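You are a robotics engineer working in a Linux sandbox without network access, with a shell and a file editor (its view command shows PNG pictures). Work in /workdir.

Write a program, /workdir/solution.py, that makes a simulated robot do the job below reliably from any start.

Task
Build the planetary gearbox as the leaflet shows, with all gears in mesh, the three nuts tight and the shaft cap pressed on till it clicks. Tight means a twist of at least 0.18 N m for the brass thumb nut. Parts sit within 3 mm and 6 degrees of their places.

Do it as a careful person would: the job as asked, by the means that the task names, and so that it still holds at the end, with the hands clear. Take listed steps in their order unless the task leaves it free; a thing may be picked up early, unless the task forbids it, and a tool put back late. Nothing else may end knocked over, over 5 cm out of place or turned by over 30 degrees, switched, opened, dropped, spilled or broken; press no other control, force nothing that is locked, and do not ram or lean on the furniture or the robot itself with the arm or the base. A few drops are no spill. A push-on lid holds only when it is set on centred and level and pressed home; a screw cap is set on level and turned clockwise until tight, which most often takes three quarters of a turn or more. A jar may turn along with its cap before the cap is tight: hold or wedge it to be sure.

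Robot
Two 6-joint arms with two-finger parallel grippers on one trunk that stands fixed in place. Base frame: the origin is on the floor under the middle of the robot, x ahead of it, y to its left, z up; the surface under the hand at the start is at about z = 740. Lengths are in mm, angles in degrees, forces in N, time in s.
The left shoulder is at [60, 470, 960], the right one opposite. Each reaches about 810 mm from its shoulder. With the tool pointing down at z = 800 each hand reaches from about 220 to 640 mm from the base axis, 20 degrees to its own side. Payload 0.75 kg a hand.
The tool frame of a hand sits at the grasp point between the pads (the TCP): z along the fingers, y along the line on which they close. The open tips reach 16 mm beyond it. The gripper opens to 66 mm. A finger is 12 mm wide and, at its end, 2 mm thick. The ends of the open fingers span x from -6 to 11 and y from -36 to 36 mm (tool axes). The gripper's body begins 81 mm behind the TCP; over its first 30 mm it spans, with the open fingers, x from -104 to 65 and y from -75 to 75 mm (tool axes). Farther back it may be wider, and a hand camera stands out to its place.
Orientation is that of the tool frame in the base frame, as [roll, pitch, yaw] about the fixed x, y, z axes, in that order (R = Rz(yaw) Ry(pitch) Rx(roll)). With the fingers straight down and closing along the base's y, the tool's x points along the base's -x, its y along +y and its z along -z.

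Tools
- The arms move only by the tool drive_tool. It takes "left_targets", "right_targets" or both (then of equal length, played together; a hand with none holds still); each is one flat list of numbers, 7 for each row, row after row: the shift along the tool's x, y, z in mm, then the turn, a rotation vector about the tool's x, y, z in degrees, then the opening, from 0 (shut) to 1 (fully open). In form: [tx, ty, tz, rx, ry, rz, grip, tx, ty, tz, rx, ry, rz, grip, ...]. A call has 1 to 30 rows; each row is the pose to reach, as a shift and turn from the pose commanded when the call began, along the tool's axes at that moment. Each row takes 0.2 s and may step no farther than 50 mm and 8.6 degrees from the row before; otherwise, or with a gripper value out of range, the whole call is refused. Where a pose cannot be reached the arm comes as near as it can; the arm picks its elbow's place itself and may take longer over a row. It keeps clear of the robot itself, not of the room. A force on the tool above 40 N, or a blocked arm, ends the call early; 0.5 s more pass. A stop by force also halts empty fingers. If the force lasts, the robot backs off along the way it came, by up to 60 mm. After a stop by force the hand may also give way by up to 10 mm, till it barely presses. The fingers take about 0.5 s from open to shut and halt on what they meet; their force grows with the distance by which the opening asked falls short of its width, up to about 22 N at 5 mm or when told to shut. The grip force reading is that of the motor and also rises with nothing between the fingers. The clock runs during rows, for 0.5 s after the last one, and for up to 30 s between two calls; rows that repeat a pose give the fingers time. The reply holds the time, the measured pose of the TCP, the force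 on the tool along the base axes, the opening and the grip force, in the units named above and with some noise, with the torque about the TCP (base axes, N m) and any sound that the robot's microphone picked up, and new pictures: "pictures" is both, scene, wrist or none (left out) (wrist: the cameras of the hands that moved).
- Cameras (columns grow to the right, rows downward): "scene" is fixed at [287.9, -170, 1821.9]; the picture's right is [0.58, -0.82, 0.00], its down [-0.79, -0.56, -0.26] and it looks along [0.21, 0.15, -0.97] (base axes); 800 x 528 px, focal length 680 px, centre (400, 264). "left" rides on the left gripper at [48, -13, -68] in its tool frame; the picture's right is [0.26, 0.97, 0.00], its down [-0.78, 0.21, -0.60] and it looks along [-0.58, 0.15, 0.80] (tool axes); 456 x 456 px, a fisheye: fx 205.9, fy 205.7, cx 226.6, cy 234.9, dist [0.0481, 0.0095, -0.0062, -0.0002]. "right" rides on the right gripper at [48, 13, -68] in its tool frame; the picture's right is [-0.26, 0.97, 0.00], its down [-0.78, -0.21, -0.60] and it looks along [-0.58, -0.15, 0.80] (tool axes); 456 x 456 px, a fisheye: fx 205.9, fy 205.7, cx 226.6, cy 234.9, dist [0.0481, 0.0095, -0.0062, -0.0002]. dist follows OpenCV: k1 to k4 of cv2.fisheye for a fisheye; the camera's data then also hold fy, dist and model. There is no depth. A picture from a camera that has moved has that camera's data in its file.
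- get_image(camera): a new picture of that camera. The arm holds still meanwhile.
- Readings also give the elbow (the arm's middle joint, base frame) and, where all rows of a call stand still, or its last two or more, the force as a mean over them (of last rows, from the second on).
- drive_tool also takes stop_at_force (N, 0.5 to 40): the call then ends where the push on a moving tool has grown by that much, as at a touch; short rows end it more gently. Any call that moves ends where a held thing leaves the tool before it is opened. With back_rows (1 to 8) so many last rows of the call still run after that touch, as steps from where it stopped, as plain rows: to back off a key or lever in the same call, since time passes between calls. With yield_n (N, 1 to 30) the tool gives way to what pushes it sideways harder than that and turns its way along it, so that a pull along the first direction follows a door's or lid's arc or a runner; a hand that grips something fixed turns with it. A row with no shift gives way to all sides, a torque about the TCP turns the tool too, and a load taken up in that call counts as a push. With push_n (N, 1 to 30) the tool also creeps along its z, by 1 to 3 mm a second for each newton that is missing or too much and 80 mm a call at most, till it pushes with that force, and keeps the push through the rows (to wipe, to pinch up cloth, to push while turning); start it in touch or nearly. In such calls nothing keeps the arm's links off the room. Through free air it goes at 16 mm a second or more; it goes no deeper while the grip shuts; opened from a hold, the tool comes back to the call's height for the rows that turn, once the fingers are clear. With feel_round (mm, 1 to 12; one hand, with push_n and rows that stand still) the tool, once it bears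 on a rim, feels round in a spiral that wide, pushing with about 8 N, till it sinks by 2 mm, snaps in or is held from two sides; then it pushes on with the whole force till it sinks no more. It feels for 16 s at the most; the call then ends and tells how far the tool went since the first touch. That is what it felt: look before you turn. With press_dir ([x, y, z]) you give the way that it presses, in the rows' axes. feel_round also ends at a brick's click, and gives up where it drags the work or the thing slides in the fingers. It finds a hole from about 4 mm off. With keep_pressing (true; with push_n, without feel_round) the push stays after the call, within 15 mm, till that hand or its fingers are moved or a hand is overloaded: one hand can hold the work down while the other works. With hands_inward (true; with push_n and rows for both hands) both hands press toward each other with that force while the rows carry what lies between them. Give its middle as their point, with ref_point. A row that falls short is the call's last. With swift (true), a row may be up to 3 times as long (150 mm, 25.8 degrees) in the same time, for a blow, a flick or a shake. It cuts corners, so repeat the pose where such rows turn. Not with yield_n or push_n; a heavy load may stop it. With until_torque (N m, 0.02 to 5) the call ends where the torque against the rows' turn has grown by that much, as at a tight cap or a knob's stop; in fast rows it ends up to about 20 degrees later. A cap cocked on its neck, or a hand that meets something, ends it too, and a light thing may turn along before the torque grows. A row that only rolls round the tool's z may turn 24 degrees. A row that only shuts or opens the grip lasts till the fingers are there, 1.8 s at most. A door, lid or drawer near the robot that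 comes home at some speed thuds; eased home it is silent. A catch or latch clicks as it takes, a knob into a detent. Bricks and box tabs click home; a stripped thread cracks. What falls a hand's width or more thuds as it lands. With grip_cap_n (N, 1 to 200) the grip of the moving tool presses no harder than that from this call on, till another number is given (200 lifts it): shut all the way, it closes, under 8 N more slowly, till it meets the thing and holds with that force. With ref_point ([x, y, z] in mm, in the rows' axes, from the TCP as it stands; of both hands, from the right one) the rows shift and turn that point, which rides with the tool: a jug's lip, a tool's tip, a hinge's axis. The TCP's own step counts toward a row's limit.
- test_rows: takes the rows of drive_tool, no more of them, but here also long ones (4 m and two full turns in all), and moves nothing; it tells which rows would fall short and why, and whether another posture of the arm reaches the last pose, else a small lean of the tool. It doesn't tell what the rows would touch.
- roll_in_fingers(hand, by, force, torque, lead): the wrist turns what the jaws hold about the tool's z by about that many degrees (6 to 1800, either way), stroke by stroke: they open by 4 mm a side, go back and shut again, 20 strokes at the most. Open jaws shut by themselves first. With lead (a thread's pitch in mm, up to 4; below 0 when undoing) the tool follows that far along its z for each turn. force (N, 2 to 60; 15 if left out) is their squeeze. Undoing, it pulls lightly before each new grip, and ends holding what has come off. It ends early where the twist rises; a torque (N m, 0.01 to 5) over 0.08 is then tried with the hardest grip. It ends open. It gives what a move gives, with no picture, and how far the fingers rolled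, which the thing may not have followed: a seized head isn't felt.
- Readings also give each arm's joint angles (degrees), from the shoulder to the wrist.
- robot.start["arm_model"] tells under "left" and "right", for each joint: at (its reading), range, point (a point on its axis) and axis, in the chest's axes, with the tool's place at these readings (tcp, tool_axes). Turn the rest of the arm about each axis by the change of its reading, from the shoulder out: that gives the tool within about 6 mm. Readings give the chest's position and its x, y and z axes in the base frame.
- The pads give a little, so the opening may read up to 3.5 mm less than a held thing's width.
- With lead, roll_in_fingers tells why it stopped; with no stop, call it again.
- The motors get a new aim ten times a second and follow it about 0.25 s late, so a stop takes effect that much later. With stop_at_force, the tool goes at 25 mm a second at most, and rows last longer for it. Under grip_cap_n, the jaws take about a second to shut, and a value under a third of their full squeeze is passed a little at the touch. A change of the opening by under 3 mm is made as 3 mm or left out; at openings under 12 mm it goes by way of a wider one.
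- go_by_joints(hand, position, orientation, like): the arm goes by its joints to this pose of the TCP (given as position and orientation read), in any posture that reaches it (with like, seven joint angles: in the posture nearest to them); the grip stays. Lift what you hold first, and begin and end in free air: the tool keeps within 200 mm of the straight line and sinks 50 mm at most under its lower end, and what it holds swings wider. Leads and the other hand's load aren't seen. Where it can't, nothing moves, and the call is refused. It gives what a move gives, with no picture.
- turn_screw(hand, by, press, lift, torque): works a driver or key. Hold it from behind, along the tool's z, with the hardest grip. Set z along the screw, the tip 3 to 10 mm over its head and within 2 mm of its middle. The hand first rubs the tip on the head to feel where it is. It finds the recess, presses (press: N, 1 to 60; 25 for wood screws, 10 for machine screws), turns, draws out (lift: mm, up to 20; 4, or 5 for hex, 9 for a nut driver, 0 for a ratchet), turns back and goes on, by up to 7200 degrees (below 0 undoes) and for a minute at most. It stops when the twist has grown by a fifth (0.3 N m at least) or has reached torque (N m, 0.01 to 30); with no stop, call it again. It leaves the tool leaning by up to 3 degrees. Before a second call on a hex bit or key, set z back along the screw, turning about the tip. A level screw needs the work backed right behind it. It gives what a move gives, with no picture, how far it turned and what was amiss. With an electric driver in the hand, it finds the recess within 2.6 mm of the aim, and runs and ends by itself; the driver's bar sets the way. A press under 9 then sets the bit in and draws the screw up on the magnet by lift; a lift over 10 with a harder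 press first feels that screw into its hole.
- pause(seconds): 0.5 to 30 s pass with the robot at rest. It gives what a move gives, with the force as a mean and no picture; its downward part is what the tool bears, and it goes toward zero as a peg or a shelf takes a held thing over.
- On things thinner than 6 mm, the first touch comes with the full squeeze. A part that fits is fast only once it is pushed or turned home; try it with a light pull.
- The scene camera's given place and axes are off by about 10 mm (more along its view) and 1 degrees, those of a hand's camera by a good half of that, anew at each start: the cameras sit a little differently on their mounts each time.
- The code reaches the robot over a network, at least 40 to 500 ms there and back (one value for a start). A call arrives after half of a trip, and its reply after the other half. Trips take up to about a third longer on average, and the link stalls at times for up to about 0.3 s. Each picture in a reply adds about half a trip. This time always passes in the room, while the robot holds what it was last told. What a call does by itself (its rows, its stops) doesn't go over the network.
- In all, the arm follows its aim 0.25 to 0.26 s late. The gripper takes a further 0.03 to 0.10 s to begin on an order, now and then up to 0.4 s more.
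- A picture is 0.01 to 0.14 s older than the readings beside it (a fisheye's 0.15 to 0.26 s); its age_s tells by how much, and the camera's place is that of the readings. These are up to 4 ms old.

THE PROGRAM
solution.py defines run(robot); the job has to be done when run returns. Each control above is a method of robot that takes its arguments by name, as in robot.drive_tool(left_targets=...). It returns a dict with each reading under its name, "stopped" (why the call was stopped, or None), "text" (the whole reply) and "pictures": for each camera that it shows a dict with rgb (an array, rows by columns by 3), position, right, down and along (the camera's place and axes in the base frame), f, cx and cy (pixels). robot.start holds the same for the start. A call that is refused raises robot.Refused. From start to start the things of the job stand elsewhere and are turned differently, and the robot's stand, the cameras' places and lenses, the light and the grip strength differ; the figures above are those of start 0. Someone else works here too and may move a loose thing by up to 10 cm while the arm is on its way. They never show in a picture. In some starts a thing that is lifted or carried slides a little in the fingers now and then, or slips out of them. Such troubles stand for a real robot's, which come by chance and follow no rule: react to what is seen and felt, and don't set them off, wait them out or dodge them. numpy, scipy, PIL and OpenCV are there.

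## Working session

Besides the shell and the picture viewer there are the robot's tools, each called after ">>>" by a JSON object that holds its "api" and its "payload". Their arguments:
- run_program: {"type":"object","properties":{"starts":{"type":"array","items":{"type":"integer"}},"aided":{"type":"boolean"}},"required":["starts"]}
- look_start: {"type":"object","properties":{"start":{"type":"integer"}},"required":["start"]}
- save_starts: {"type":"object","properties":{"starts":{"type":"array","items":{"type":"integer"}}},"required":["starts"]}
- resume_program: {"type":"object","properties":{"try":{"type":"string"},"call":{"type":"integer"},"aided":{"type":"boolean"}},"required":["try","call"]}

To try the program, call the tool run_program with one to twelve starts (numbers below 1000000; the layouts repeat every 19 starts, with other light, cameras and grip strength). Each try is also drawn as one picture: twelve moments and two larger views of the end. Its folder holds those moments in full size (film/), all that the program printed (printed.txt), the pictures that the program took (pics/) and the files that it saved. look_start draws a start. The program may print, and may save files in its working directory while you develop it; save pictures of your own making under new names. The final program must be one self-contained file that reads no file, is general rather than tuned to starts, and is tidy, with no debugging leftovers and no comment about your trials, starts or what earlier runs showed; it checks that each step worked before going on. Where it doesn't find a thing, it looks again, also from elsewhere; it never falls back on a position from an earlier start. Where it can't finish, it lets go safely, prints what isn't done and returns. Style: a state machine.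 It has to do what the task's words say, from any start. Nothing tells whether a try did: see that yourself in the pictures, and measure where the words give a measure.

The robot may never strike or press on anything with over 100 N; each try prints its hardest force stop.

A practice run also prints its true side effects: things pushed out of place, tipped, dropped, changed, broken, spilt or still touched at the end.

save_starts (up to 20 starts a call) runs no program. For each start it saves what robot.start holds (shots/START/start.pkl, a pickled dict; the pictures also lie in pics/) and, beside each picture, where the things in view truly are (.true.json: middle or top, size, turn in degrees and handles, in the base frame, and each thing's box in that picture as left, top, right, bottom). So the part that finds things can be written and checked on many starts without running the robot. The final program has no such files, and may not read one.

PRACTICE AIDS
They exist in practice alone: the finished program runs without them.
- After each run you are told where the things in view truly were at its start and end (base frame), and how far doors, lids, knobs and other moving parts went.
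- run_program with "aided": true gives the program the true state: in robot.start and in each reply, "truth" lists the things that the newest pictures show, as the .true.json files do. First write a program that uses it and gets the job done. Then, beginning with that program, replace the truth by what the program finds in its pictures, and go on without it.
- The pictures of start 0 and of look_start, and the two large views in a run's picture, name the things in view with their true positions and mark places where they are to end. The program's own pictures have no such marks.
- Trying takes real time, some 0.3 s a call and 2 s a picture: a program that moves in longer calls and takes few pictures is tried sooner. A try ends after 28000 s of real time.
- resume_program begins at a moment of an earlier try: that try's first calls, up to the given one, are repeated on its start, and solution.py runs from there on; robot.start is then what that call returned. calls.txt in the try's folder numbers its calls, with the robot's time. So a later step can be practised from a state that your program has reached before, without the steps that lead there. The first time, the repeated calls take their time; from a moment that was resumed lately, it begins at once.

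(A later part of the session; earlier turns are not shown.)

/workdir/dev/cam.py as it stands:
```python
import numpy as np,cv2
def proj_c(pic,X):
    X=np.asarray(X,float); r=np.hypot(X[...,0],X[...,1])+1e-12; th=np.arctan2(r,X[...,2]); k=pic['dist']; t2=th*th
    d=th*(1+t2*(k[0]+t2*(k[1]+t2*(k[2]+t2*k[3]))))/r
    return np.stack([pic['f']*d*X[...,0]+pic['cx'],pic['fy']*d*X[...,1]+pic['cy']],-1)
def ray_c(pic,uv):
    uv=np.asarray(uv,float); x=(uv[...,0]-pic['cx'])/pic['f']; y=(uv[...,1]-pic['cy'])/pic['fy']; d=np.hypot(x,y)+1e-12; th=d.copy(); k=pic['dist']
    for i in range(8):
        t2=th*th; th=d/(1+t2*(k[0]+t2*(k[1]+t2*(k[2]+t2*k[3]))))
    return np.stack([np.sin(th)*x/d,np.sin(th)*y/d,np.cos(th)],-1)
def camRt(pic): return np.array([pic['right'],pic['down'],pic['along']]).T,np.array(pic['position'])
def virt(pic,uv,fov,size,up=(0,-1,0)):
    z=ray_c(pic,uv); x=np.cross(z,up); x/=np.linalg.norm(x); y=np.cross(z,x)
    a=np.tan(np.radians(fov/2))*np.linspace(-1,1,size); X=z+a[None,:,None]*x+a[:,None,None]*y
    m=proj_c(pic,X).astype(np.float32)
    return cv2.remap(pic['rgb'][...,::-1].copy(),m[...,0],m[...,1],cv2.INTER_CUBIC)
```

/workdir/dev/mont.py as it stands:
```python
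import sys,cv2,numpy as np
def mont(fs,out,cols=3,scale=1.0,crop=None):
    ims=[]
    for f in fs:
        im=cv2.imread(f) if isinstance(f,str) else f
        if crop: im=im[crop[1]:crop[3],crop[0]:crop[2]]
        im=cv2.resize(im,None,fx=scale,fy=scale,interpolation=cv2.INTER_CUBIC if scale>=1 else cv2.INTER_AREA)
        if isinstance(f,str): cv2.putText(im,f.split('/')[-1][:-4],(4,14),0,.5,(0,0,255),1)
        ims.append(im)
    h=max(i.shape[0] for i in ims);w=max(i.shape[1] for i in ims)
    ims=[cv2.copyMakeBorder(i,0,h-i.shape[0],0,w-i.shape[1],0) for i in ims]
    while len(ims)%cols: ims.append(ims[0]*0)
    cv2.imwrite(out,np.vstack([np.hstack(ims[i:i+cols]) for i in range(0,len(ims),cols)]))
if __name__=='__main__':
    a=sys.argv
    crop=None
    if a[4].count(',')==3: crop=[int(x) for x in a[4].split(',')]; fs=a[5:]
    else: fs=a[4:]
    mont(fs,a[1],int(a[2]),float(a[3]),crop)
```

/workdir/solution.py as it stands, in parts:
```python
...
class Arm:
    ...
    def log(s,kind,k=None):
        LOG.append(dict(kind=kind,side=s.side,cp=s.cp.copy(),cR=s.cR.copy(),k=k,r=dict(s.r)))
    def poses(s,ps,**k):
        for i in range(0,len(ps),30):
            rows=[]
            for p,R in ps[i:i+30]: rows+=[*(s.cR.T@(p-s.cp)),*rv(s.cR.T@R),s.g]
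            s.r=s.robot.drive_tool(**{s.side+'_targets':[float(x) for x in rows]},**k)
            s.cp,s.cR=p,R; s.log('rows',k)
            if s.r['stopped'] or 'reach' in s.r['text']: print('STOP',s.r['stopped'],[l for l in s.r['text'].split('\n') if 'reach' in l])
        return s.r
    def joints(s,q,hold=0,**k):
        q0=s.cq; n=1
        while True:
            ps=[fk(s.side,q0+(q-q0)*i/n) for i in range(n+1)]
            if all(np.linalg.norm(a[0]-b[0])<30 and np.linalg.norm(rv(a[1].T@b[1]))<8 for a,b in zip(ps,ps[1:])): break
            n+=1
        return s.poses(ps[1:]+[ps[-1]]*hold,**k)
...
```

```bash
cd /workdir; mkdir -p src
cat > src/a_geom.py <<'E'
import cv2
import numpy as np
from scipy import ndimage
from scipy.spatial import ConvexHull
from scipy.spatial.transform import Rotation

# --------------------------------------------------------------------------------------
# Poses (4 x 4 matrices, mm and degrees) and the kinematics of an arm
# --------------------------------------------------------------------------------------
UP = np.array([0.0, 0.0, 1.0])
UPPER_ARM = np.array([59.55, 0.0, 300.0])
FOREARM = 300.0
WRIST_TO_TCP = 199.75
JOINT_LOW = np.array([-170.0, -100.0, 16.0, -170.0, 7.0, -172.0])
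JOINT_HIGH = np.array([170.0, 68.5, 170.0, 170.0, 122.0, 172.0])


def turn(vector):
    """The rotation matrix of a rotation vector."""
    return cv2.Rodrigues(np.radians(np.asarray(vector, float)))[0]


def turn_of(matrix):
    """The rotation vector of a rotation matrix."""
    return Rotation.from_matrix(matrix[:3, :3]).as_rotvec(degrees=True)


def about_z(angle):
    c, s = np.cos(np.radians(angle)), np.sin(np.radians(angle))
    return np.array([[c, -s, 0.0], [s, c, 0.0], [0.0, 0.0, 1.0]])


def about_y(angle):
    c, s = np.cos(np.radians(angle)), np.sin(np.radians(angle))
    return np.array([[c, 0.0, s], [0.0, 1.0, 0.0], [-s, 0.0, c]])


def pose(place=(0, 0, 0), axes=None):
    result = np.eye(4)
    result[:3, 3] = place
    if axes is not None:
        result[:3, :3] = axes
    return result


def inverse(frame):
    return pose(-frame[:3, :3].T @ frame[:3, 3], frame[:3, :3].T)


def apply(frame, points):
    return np.asarray(points, float) @ frame[:3, :3].T + frame[:3, 3]


def nudged(frame, twist):
    """The frame turned about its origin by twist[:3] and shifted by twist[3:]."""
    return pose(frame[:3, 3] + twist[3:], turn(twist[:3]) @ frame[:3, :3])


def twist_between(first, second):
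    return np.r_[turn_of(second[:3, :3] @ first[:3, :3].T), second[:3, 3] - first[:3, 3]]


def shifted(frame, shift):
    return pose(frame[:3, 3] + shift, frame[:3, :3])


def raised(frame, height):
    return shifted(frame, height * UP)


def spun(frame, angle):
    """The frame turned about its own z."""
    return frame @ pose(axes=about_z(angle))


def wrap(angle, period=360.0):
    return (angle + period / 2) % period - period / 2


def length(vector):
    return float(np.linalg.norm(vector))


def unit(vector):
    return vector / (np.linalg.norm(vector, axis=-1, keepdims=True) + 1e-12)


def heading(vector):
    return float(np.degrees(np.arctan2(vector[1], vector[0])))


def toward(angle):
    """Level unit vectors with these headings."""
    angle = np.radians(angle)
    return np.stack([np.cos(angle), np.sin(angle), np.zeros_like(angle)], -1)


def lean_of(frame):
    return float(np.degrees(np.arccos(np.clip(frame[2, 2], -1, 1))))


def tool_axes(azimuth, lean, camera_up=True):
    """Fingers leaning from straight down toward the azimuth, closing along a level line."""
    return about_z(azimuth) @ about_y(180 - lean) @ about_z(180 * camera_up)


def forward(joints):
    """The tool's pose, seen from the shoulder."""
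    upper = about_z(joints[0]) @ about_y(joints[1])
    fore = upper @ about_y(joints[2])
    tool = fore @ about_z(joints[3]) @ about_y(joints[4]) @ about_z(joints[5])
    return pose(upper @ UPPER_ARM + FOREARM * fore[:, 2] + WRIST_TO_TCP * tool[:, 2], tool)


def backward(tool):
    """The joints for a tool pose seen from the shoulder; a straight elbow if it is too far."""
    wrist = tool[:3, 3] - WRIST_TO_TCP * tool[:3, 2]
    upper = length(UPPER_ARM)
    crook = np.degrees(np.arctan2(UPPER_ARM[0], UPPER_ARM[2]))
    bend = np.arccos(np.clip((wrist @ wrist - upper ** 2 - FOREARM ** 2) / (2 * upper * FOREARM), -1, 1))
    waist = heading(wrist)
    shoulder = np.degrees(np.arctan2(np.hypot(wrist[0], wrist[1]), wrist[2])
                          - np.arctan2(FOREARM * np.sin(bend), upper + FOREARM * np.cos(bend))) - crook
    elbow = np.degrees(bend) + crook
    rest = (about_z(waist) @ about_y(shoulder + elbow)).T @ tool[:3, :3]
    return np.array([waist, shoulder, elbow, heading(rest[:, 2]), lean_of(rest),
                     heading((-rest[2, 0], rest[2, 1]))])


def joint_room(joints):
    """How far the joints stay inside their ranges (below 0: outside)."""
    return float(min((joints - JOINT_LOW).min(), (JOINT_HIGH - joints).min()))

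E
cat > dev/fing.py <<'E'
import sys,pickle; sys.path.insert(0,'dev')
exec(open('src/a_geom.py').read())
from cam import proj_c
from mont import mont
from scipy.optimize import least_squares
np.set_printoptions(precision=2,suppress=True,linewidth=200)
def rpy(o): return Rotation.from_euler('xyz',o,degrees=True).as_matrix()
sets=[]
for s in (0,1,6,14,16,17):
    L=pickle.load(open(f'runs/006_start{s}/log.pkl','rb'))
    for side in ('left','right'):
        E=[e for e in L if e['kind']=='pic' and e['side']==side]
        C=[inverse(pose(e['r'][side+'_position'],rpy(e['r'][side+'_orientation'])))@pose(e['pic']['position'],np.array([e['pic'][k] for k in ('right','down','along')]).T) for e in E]
        M=pose(np.mean([c[:3,3] for c in C],0),Rotation.from_matrix([c[:3,:3] for c in C]).mean().as_matrix())
        g=lambda e:e['pic']['rgb'].astype(np.float32).mean(-1)
        ims=[(65.9,np.median([g(e) for e in E[3:11]],0).astype(np.float32))]+[(e['r'][side+'_finger_gap'],g(e)) for e in E[11:]]
        sets.append(dict(s=s,side=side,M=M,ims=ims,k={a:b for a,b in E[0]['pic'].items() if a!='rgb'}))
        if s<2: print(side,M)
# lines: A(x,y at z=16; x,y at z=-50) B(z, dz) C(x,y at 16; x,y at -36)
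g0=np.array([-2,0,-13.5,1.5, 16,0, 8,2.5,20,18.])
def pts(g,gap):
    out=[];O=[];T=[];ids=[]
    for sg in (-1,1):
        for k,(a,b,o,n,t0,t1) in enumerate((((g[0],g[1],16),(g[2],g[3],-50),(-1,0,0),24,.04,.95),((-2,g[1],g[4]),(8,g[1],g[4]+g[5]),(0,0,1),6,.22,.78),((g[6],g[7],16),(g[8],g[9],-36),(.5,1,0),24,.05,.9))):
            a=np.array(a,float);b=np.array(b,float);t=np.linspace(t0,t1,n)[:,None]; m=np.array([1,sg,1])
            out.append((a+t*(b-a)+[0,gap/2,0])*m);O.append(np.tile(np.array(o)*m,(n,1)));T.append(np.tile(unit(b-a)*m,(n,1)));ids+=[k]*n
    return np.vstack(out),np.vstack(T),np.vstack(O),np.array(ids)
def pr(S,M,X): return proj_c(S['k'],(X-M[:3,3])@M[:3,:3])
def nrm(S,M,X,T,O):
    uv=pr(S,M,X);t=unit(pr(S,M,X+.1*T)-uv);n=np.c_[t[:,1],-t[:,0]];n*=np.sign(((pr(S,M,X+.1*O)-uv)*n).sum(1))[:,None];return uv,n
def samp(im,uv): return cv2.remap(im,uv[...,0].astype(np.float32),uv[...,1].astype(np.float32),cv2.INTER_LINEAR)
for S in sets:
    X,T,O,ids=pts(g0,65.9);M=S['M'];uv,n=nrm(S,M,X,T,O);im=np.log(cv2.GaussianBlur(S['ims'][0][1],(0,0),2)+10)
    a=np.arange(-22,23,2.);D=np.stack(np.meshgrid(a,a,a),-1).reshape(-1,3)
    uv=proj_c(S['k'],(X[None]-M[:3,3]-D[:,None])@M[:3,:3])
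    sc=(samp(im,uv+4*n)-samp(im,uv-4*n)).mean(1); S['x']=np.r_[0,0,0,D[sc.argmax()]]
g=g0.copy()
for reach in (10,6,4,3,2,2):
    obs=[]
    for i,S in enumerate(sets):
        M=nudged(S['M'],S['x'])
        for gap,im in S['ims']:
            X,T,O,ids=pts(g,gap);uv,n=nrm(S,M,X,T,O);s=np.arange(-reach-3,reach+3.1,.25)
            P=samp(im,uv[:,None]+s[None,:,None]*n[:,None]);G=ndimage.gaussian_filter1d(P,4,axis=1,order=1)[:,12:-12]*4;k=G.argmax(1);st=G.max(1)
            ok=(st>6)&(k>0)&(k<G.shape[1]-1)&((ids!=0)|(X[:,1]*np.sign(X[:,1]-M[1,3])>0)&(abs(X[:,1]-M[1,3])>6))
            obs.append((i,gap,ok,(uv+s[12:-12][k][:,None]*n)[ok],n[ok],ids[ok]))
    def f(x):
        r=[((pr(sets[i],nudged(sets[i]['M'],x[10+6*i:16+6*i]),pts(x[:10],gap)[0][ok])-t)*n).sum(1) for i,gap,ok,t,n,_ in obs]
        return np.r_[np.concatenate(r),(x[10:].reshape(-1,6)*[.5,.5,.5,.01,.01,.01]).ravel(),(x[0]+2)*10,(x[4]-16)*10]
    s=least_squares(f,np.r_[g,np.ravel([S['x'] for S in sets])],loss='cauchy',f_scale=max(.4,reach/6),max_nfev=6)
    g=s.x[:10]
    for i,S in enumerate(sets): S['x']=s.x[10+6*i:16+6*i]
    ids=np.concatenate([o[5] for o in obs]);r=s.fun[:len(ids)]
    print(reach,g,[round(np.median(abs(r[ids==k])),2) for k in range(3)],len(ids))
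si=np.concatenate([[o[0]]*len(o[5]) for o in obs])
for i,S in enumerate(sets): print(S['s'],S['side'],S['x'],np.median(abs(r[si==i])).round(2))
ims=[]
for S in (sets[0],sets[3],sets[4]):
    for gap,im in S['ims']:
        o=cv2.cvtColor(cv2.resize((255*(im/255)**.6).astype(np.uint8)[100:420],None,fx=1.4,fy=1.4),8)
        for u in pr(S,nudged(S['M'],S['x']),pts(g,gap)[0]): cv2.circle(o,(int(round(u[0]*1.4+.2)),int(round((u[1]-100)*1.4+.2))),1,(0,0,255),-1)
        ims.append(o)
mont(ims[:6],'v/a.png',3,1)
E
time python3 dev/fing.py
```

```text
left [[  0.26  -0.78  -0.58  47.3 ]
 [  0.97   0.21   0.15 -12.56]
 [  0.    -0.6    0.8  -67.34]
 [  0.     0.     0.     1.  ]]
right [[ -0.26  -0.78  -0.58  47.22]
 [  0.97  -0.2   -0.15  12.7 ]
 [  0.    -0.6    0.8  -67.71]
 [  0.     0.     0.     1.  ]]
left [[  0.26  -0.78  -0.58  47.09]
 [  0.97   0.21   0.15 -12.58]
 [ -0.    -0.6    0.8  -67.13]
 [  0.     0.     0.     1.  ]]
right [[ -0.26  -0.78  -0.58  47.45]
 [  0.97  -0.21  -0.15  12.52]
 [ -0.    -0.6    0.8  -67.12]
 [  0.     0.     0.     1.  ]]
10 [ -1.97   0.31 -14.09   2.11  16.05   0.03   7.91   2.71  20.64  19.33] [np.float64(1.11), np.float64(0.65), np.float64(0.54)] 3366
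6 [ -1.87   0.27 -21.08   5.31  16.04   0.68   8.79   1.62  18.94  24.64] [np.float64(0.28), np.float64(0.37), np.float64(0.25)] 3330
4 [ -1.71   0.2  -22.15   5.82  15.95   0.48   8.68   1.67  19.22  24.06] [np.float64(0.25), np.float64(0.31), np.float64(0.17)] 3403
3 [ -1.     0.03 -23.7    6.33  15.4   -0.03   8.62   1.74  19.32  24.02] [np.float64(0.14), np.float64(0.18), np.float64(0.12)] 3397
2 [ -1.     0.01 -23.71   6.34  15.39  -0.03   8.6    1.73  19.31  24.02] [np.float64(0.18), np.float64(0.21), np.float64(0.07)] 3376
2 [ -2.82  -0.11 -27.68   6.88  17.53  -0.18   7.4    2.5   17.44  25.59] [np.float64(0.11), np.float64(0.12), np.float64(0.11)] 3371
0 left [-0.43  0.17 -0.06 -0.45  4.78 -2.91] 0.19
0 right [  0.21  -0.45  -0.13   3.02   1.71 -11.3 ] 0.08
1 left [ 0.04  0.22 -0.42 -9.17 -0.24 -0.48] 0.13
1 right [-0.05 -0.27  0.88  5.97 -0.36  8.04] 0.11
6 left [-0.58  0.26 -0.62 -5.79 -1.18  0.33] 0.09
6 right [0.2  0.08 0.71 4.41 3.2  0.14] 0.09
14 left [-0.51 -0.21 -0.53 -5.67 -4.51 -4.55] 0.11
14 right [ 0.48 -0.07 -0.2  -0.51 -5.56 -2.96] 0.14
16 left [ 0.11  0.16 -0.11 -2.03 -1.52  3.21] 0.09
16 right [ 0.08  0.45  0.15 -2.25 -4.68 11.73] 0.11
17 left [ -0.67   0.1   -0.57 -10.7    6.98   8.32] 0.12
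17 right [ 0.15  0.26 -0.3   6.06  0.23 -8.92] 0.1
real	0m13.138s
user	0m14.919s
sys	0m0.276s
```

View /workdir/v/a.png

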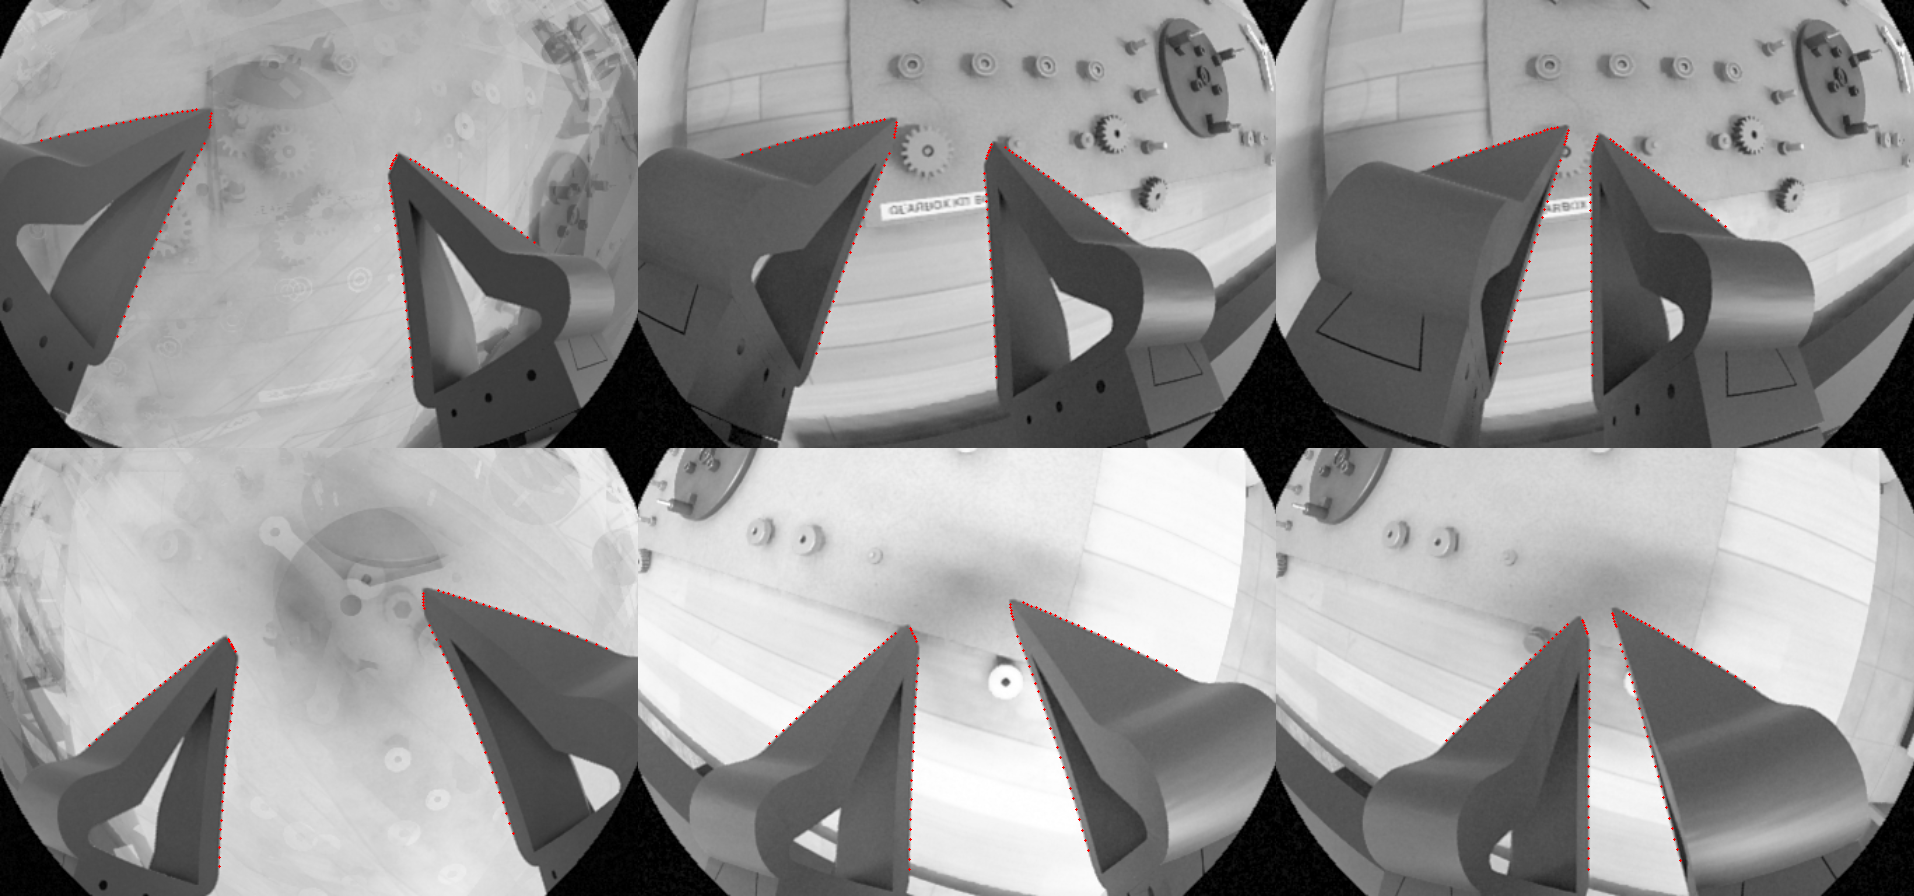

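```bash
cd /workdir; python3 - <<'E'
s=open('dev/fing.py').read()
s=s.replace("g0=np.array([-2,0,-13.5,1.5, 16,0, 8,2.5,20,18.])","g0=np.array([-2,0,-25,6.5, 16,0, 8,2.3,19,24.])")
s=s.replace("for reach in (10,6,4,3,2,2)","for reach in (6,4,3,2,2,2,2)")
s=s.replace("def f(x):\n","def f(x):\n        x=x.copy();x[0]=-2;x[4]=16;x[5]=0;v=x[10:].reshape(-1,6);v[:,:3]-=v[:,:3].mean(0)\n")
s=s.replace("    g=s.x[:10]\n","    s.x[0]=-2;s.x[4]=16;s.x[5]=0;v=s.x[10:].reshape(-1,6);v[:,:3]-=v[:,:3].mean(0);g=s.x[:10]\n")
open('dev/fing.py','w').write(s)
E
python3 dev/fing.py | tail -14
```

```text
2 [ -2.    -0.12 -26.36   6.67  16.     0.     7.66   2.01  17.81  24.97] [np.float64(0.01), np.float64(0.02), np.float64(0.03)] 3356
2 [ -2.    -0.12 -26.34   6.67  16.     0.     7.67   2.01  17.82  24.96] [np.float64(0.01), np.float64(0.02), np.float64(0.02)] 3355
0 left [-0.15  0.06  0.02  0.23  5.21 -4.25] 0.01
0 right [  0.24  -0.52  -0.03   3.71   1.89 -12.69] 0.01
1 left [ 0.09  0.16 -0.35 -8.46 -0.12 -1.9 ] 0.02
1 right [-0.   -0.29  0.98  6.6  -0.18  6.63] 0.02
6 left [-0.49  0.18 -0.51 -5.02 -0.98 -1.13] 0.01
6 right [ 0.26  0.04  0.82  5.07  3.4  -1.24] 0.03
14 left [-0.37 -0.26 -0.39 -4.91 -4.24 -6.06] 0.04
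14 right [ 0.55 -0.14 -0.11  0.2  -5.36 -4.34] 0.24
16 left [ 0.18  0.09  0.01 -1.29 -1.33  1.79] 0.01
16 right [ 0.09  0.39  0.22 -1.55 -4.57 10.29] 0.03
17 left [ -0.62   0.07  -0.5  -10.03   7.09   6.83] 0.01
17 right [  0.23   0.22  -0.17   6.71   0.49 -10.27] 0.01
```

```bash
cd /workdir; ls; ls dev src runs; cat src/a_geom.py
```

```text
dev
pics
runs
shots
solution.py
src
start0
v
dev:
a2.py
a3.py
a4.py
a5.py
armfit.py
ba.py
base0.py
base1.py
cam.py
d5.py
e1.py
e2.py
e3.py
e4.py
fing.py
gauge.py
k0.py
mont.py
plot.py
sfm.py
sheet.py
t.py

runs:
002_start1
003_start0
004_start0
004_start1
005_start0
006_start0
006_start1
006_start14
006_start16
006_start17
006_start6

src:
a_geom.py
import cv2
import numpy as np
from scipy import ndimage
from scipy.spatial import ConvexHull
from scipy.spatial.transform import Rotation

# --------------------------------------------------------------------------------------
# Poses (4 x 4 matrices, mm and degrees) and the kinematics of an arm
# --------------------------------------------------------------------------------------
UP = np.array([0.0, 0.0, 1.0])
UPPER_ARM = np.array([59.55, 0.0, 300.0])
FOREARM = 300.0
WRIST_TO_TCP = 199.75
JOINT_LOW = np.array([-170.0, -100.0, 16.0, -170.0, 7.0, -172.0])
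JOINT_HIGH = np.array([170.0, 68.5, 170.0, 170.0, 122.0, 172.0])


def turn(vector):
    """The rotation matrix of a rotation vector."""
    return cv2.Rodrigues(np.radians(np.asarray(vector, float)))[0]


def turn_of(matrix):
    """The rotation vector of a rotation matrix."""
    return Rotation.from_matrix(matrix[:3, :3]).as_rotvec(degrees=True)


def about_z(angle):
    c, s = np.cos(np.radians(angle)), np.sin(np.radians(angle))
    return np.array([[c, -s, 0.0], [s, c, 0.0], [0.0, 0.0, 1.0]])


def about_y(angle):
    c, s = np.cos(np.radians(angle)), np.sin(np.radians(angle))
    return np.array([[c, 0.0, s], [0.0, 1.0, 0.0], [-s, 0.0, c]])


def pose(place=(0, 0, 0), axes=None):
    result = np.eye(4)
    result[:3, 3] = place
    if axes is not None:
        result[:3, :3] = axes
    return result


def inverse(frame):
    return pose(-frame[:3, :3].T @ frame[:3, 3], frame[:3, :3].T)


def apply(frame, points):
    return np.asarray(points, float) @ frame[:3, :3].T + frame[:3, 3]


def nudged(frame, twist):
    """The frame turned about its origin by twist[:3] and shifted by twist[3:]."""
    return pose(frame[:3, 3] + twist[3:], turn(twist[:3]) @ frame[:3, :3])


def twist_between(first, second):
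    return np.r_[turn_of(second[:3, :3] @ first[:3, :3].T), second[:3, 3] - first[:3, 3]]


def shifted(frame, shift):
    return pose(frame[:3, 3] + shift, frame[:3, :3])


def raised(frame, height):
    return shifted(frame, height * UP)


def spun(frame, angle):
    """The frame turned about its own z."""
    return frame @ pose(axes=about_z(angle))


def wrap(angle, period=360.0):
    return (angle + period / 2) % period - period / 2


def length(vector):
    return float(np.linalg.norm(vector))


def unit(vector):
    return vector / (np.linalg.norm(vector, axis=-1, keepdims=True) + 1e-12)


def heading(vector):
    return float(np.degrees(np.arctan2(vector[1], vector[0])))


def toward(angle):
    """Level unit vectors with these headings."""
    angle = np.radians(angle)
    return np.stack([np.cos(angle), np.sin(angle), np.zeros_like(angle)], -1)


def lean_of(frame):
    return float(np.degrees(np.arccos(np.clip(frame[2, 2], -1, 1))))


def tool_axes(azimuth, lean, camera_up=True):
    """Fingers leaning from straight down toward the azimuth, closing along a level line."""
    return about_z(azimuth) @ about_y(180 - lean) @ about_z(180 * camera_up)


def forward(joints):
    """The tool's pose, seen from the shoulder."""
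    upper = about_z(joints[0]) @ about_y(joints[1])
    fore = upper @ about_y(joints[2])
    tool = fore @ about_z(joints[3]) @ about_y(joints[4]) @ about_z(joints[5])
    return pose(upper @ UPPER_ARM + FOREARM * fore[:, 2] + WRIST_TO_TCP * tool[:, 2], tool)


def backward(tool):
    """The joints for a tool pose seen from the shoulder; a straight elbow if it is too far."""
    wrist = tool[:3, 3] - WRIST_TO_TCP * tool[:3, 2]
    upper = length(UPPER_ARM)
    crook = np.degrees(np.arctan2(UPPER_ARM[0], UPPER_ARM[2]))
    bend = np.arccos(np.clip((wrist @ wrist - upper ** 2 - FOREARM ** 2) / (2 * upper * FOREARM), -1, 1))
    waist = heading(wrist)
    shoulder = np.degrees(np.arctan2(np.hypot(wrist[0], wrist[1]), wrist[2])
                          - np.arctan2(FOREARM * np.sin(bend), upper + FOREARM * np.cos(bend))) - crook
    elbow = np.degrees(bend) + crook
    rest = (about_z(waist) @ about_y(shoulder + elbow)).T @ tool[:3, :3]
    return np.array([waist, shoulder, elbow, heading(rest[:, 2]), lean_of(rest),
                     heading((-rest[2, 0], rest[2, 1]))])


def joint_room(joints):
    """How far the joints stay inside their ranges (below 0: outside)."""
    return float(min((joints - JOINT_LOW).min(), (JOINT_HIGH - joints).min()))
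```

```bash
cd /workdir; cat dev/base1.py; cat dev/e4.py; cat dev/cam.py; cat dev/mont.py
```

```text
import numpy as np, cv2, pickle, os, time
from scipy.spatial.transform import Rotation as Rot
np.set_printoptions(precision=2,suppress=True,linewidth=200)
def rpy(o): return Rot.from_euler('xyz',o,degrees=True).as_matrix()
def rz(a):
    c,s=np.cos(np.radians(a)),np.sin(np.radians(a)); return np.array([[c,-s,0],[s,c,0],[0,0,1.]])
def ry(a):
    c,s=np.cos(np.radians(a)),np.sin(np.radians(a)); return np.array([[c,0,s],[0,1.,0],[-s,0,c]])
def rv(R): return Rot.from_matrix(R).as_rotvec(degrees=True)
def mat(v): return Rot.from_rotvec(v,degrees=True).as_matrix()
def wrap(a): return (a+180)%360-180
SH={'left':np.array([60,470,960.]),'right':np.array([60,-470,960.])}
UP=np.array([59.55,0,300.]);FORE=300.;HAND=199.75
def fk(side,q):
    R1=rz(q[0]);R2=R1@ry(q[1]);R3=R2@ry(q[2]);R=R3@rz(q[3])@ry(q[4])@rz(q[5])
    return SH[side]+R2@UP+R3[:,2]*FORE+R[:,2]*HAND,R
def ik(side,p,R,near=None):
    w=p-HAND*R[:,2]-SH[side]; az=np.degrees(np.arctan2(w[1],w[0])); r=np.hypot(w[0],w[1]); d=np.linalg.norm(w); u=np.linalg.norm(UP)
    c=(d*d-u*u-FORE**2)/(2*u*FORE)
    if abs(c)>1: return None
    e=np.arccos(c); off=np.degrees(np.arctan2(UP[0],UP[2]))
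    q2=np.degrees(np.arctan2(r,w[2])-np.arctan2(FORE*np.sin(e),u+FORE*np.cos(e)))-off; q3=np.degrees(e)+off
    M=(rz(az)@ry(q2+q3)).T@R
    q5=np.degrees(np.arccos(np.clip(M[2,2],-1,1))); q4=np.degrees(np.arctan2(M[1,2],M[0,2])); q6=np.degrees(np.arctan2(M[2,1],-M[2,0]))
    return np.array([az,q2,q3,q4,q5,q6])
def toolR(az,tilt,flip=False): return rz(az)@ry(180-tilt)@rz(180*flip)
def radial(side,p): return np.degrees(np.arctan2(p[1]-SH[side][1],p[0]-SH[side][0]))
LOG=[]
class Arm:
    def __init__(s,robot,side):
        s.robot=robot; s.side=side; s.r=robot.start; s.g=1.0; s.cp,s.cR=s.p,s.R
    @property
    def p(s): return np.array(s.r[s.side+'_position'])
    @property
    def R(s): return rpy(s.r[s.side+'_orientation'])
    @property
    def q(s): return ik(s.side,s.p,s.R)
    @property
    def cq(s): return ik(s.side,s.cp,s.cR)
    def log(s,kind,k=None):
        LOG.append(dict(kind=kind,side=s.side,cp=s.cp.copy(),cR=s.cR.copy(),k=k,r=dict(s.r)))
    def poses(s,ps,**k):
        for i in range(0,len(ps),30):
            rows=[]
            for p,R in ps[i:i+30]: rows+=[*(s.cR.T@(p-s.cp)),*rv(s.cR.T@R),s.g]
            s.r=s.robot.drive_tool(**{s.side+'_targets':[float(x) for x in rows]},**k)
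            s.cp,s.cR=p,R; s.log('rows',k)
            if s.r['stopped'] or 'reach' in s.r['text']: print('STOP',s.r['stopped'],[l for l in s.r['text'].split('\n') if 'reach' in l])
        return s.r
    def joints(s,q,hold=0,**k):
        q0=s.cq; n=1
        while True:
            ps=[fk(s.side,q0+(q-q0)*i/n) for i in range(n+1)]
            if all(np.linalg.norm(a[0]-b[0])<30 and np.linalg.norm(rv(a[1].T@b[1]))<8 for a,b in zip(ps,ps[1:])): break
            n+=1
        return s.poses(ps[1:]+[ps[-1]]*hold,**k)
    def go(s,p,R,**k):
        q=ik(s.side,np.array(p,float),R)
        if q is None or q[1]>68.5 or abs(q[5])>173: print('unreachable',p,q); return None
        return s.joints(q,**k)
    def absolute(s,p,R):
        s.r=s.robot.go_by_joints(hand=s.side,position=[float(x) for x in p],orientation=[float(x) for x in Rot.from_matrix(R).as_euler('xyz',degrees=True)])
        s.cp,s.cR=np.array(p,float),R; s.log('abs')
    def pause(s,t):
        s.r=s.robot.pause(seconds=t); s.log('pause')
    def pic(s,cam=None,tag=''):
        r=s.robot.get_image(camera=cam or s.side)
        LOG.append(dict(kind='pic',side=s.side,tag=tag,cp=s.cp.copy(),cR=s.cR.copy(),r=dict(s.r),pic=r['pictures'][cam or s.side],cam=cam or s.side,truth=r.get('truth')))
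        return r
    def show(s,t=''):
        r=s.r;h=s.side
        print(t,r['t'],r[h+'_position'],'dq',s.q-s.cq,'F',r[h+'_force'],'gap',r[h+'_finger_gap'],r[h+'_grasp_force'],r['stopped'])
def save():
    pickle.dump(LOG,open('log.pkl','wb'))
def run(robot):
    t0=time.time()
    th=robot.start['truth']; th=th['things'] if isinstance(th,dict) else th
    sun=[t for t in th if t['name']=='sun gear'][0]['centre']
    B=np.array([525+sun[0]-640,10+sun[1]-210,0.])
    L=Arm(robot,'left');R=Arm(robot,'right')
    park=lambda A,s,f: A.go([330,-s*430,1020],toolR(s*15+radial(A.side,[330,-s*430]),15,f))
    park(R,1,0)
    for A,s in ((L,-1),(R,1)):
        u=B-SH[A.side];u[2]=0;u/=np.linalg.norm(u)
        def view(p,z,daz,tilt,flip,g=1,tag='cal'):
            p=np.array([p[0],p[1],z],float); A.g=g
            for k in range(20):
                q=ik(A.side,p,toolR(radial(A.side,p)+daz,tilt,flip))
                if q is not None and q[1]<62 and q[2]>25: break
                d=p-SH[A.side];d[2]=0;p=p-10*d/np.linalg.norm(d)
            if A.go(p,toolR(radial(A.side,p)+daz,tilt,flip),hold=2) is not None: A.pic(tag=tag)
        view([380,-s*200],1020,0,0,0)
        view(B-150*u,920,-s*30,5,0)
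        view(B-150*u,960,s*15,30,0,tag='mid')
        view(B-60*u,960,s*15,40,1)
        view(B-30*u,880,s*15,40,1)
        view(B-40*u,880,s*50,45,1)
        view(B-200*u,880,s*20,60,1)
        o=B-[525,10,0]
        for p in ([(420,150),(600,200),(600,400),(420,400)] if s<0 else [(400,-150),(600,-120),(600,-330),(400,-380)]):
            view(o[:2]+p,890,s*15,35,1,tag='survey')
        for g in (.5,.15): view(o[:2]+p,890,s*15,35,1,g,tag='grip')
        A.g=1;park(A,s,1)
    save()
import numpy as np,cv2
def proj_c(pic,X):
    X=np.asarray(X,float); r=np.hypot(X[...,0],X[...,1])+1e-12; th=np.arctan2(r,X[...,2]); k=pic['dist']; t2=th*th
    d=th*(1+t2*(k[0]+t2*(k[1]+t2*(k[2]+t2*k[3]))))/r
    return np.stack([pic['f']*d*X[...,0]+pic['cx'],pic['fy']*d*X[...,1]+pic['cy']],-1)
def ray_c(pic,uv):
    uv=np.asarray(uv,float); x=(uv[...,0]-pic['cx'])/pic['f']; y=(uv[...,1]-pic['cy'])/pic['fy']; d=np.hypot(x,y)+1e-12; th=d.copy(); k=pic['dist']
    for i in range(8):
        t2=th*th; th=d/(1+t2*(k[0]+t2*(k[1]+t2*(k[2]+t2*k[3]))))
    return np.stack([np.sin(th)*x/d,np.sin(th)*y/d,np.cos(th)],-1)
def camRt(pic): return np.array([pic['right'],pic['down'],pic['along']]).T,np.array(pic['position'])
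def virt(pic,uv,fov,size,up=(0,-1,0)):
    z=ray_c(pic,uv); x=np.cross(z,up); x/=np.linalg.norm(x); y=np.cross(z,x)
    a=np.tan(np.radians(fov/2))*np.linspace(-1,1,size); X=z+a[None,:,None]*x+a[:,None,None]*y
    m=proj_c(pic,X).astype(np.float32)
    return cv2.remap(pic['rgb'][...,::-1].copy(),m[...,0],m[...,1],cv2.INTER_CUBIC)
import sys,cv2,numpy as np
def mont(fs,out,cols=3,scale=1.0,crop=None):
    ims=[]
    for f in fs:
        im=cv2.imread(f) if isinstance(f,str) else f
        if crop: im=im[crop[1]:crop[3],crop[0]:crop[2]]
        im=cv2.resize(im,None,fx=scale,fy=scale,interpolation=cv2.INTER_CUBIC if scale>=1 else cv2.INTER_AREA)
        if isinstance(f,str): cv2.putText(im,f.split('/')[-1][:-4],(4,14),0,.5,(0,0,255),1)
        ims.append(im)
    h=max(i.shape[0] for i in ims);w=max(i.shape[1] for i in ims)
    ims=[cv2.copyMakeBorder(i,0,h-i.shape[0],0,w-i.shape[1],0) for i in ims]
    while len(ims)%cols: ims.append(ims[0]*0)
    cv2.imwrite(out,np.vstack([np.hstack(ims[i:i+cols]) for i in range(0,len(ims),cols)]))
if __name__=='__main__':
    a=sys.argv
    crop=None
    if a[4].count(',')==3: crop=[int(x) for x in a[4].split(',')]; fs=a[5:]
    else: fs=a[4:]
    mont(fs,a[1],int(a[2]),float(a[3]),crop)
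```

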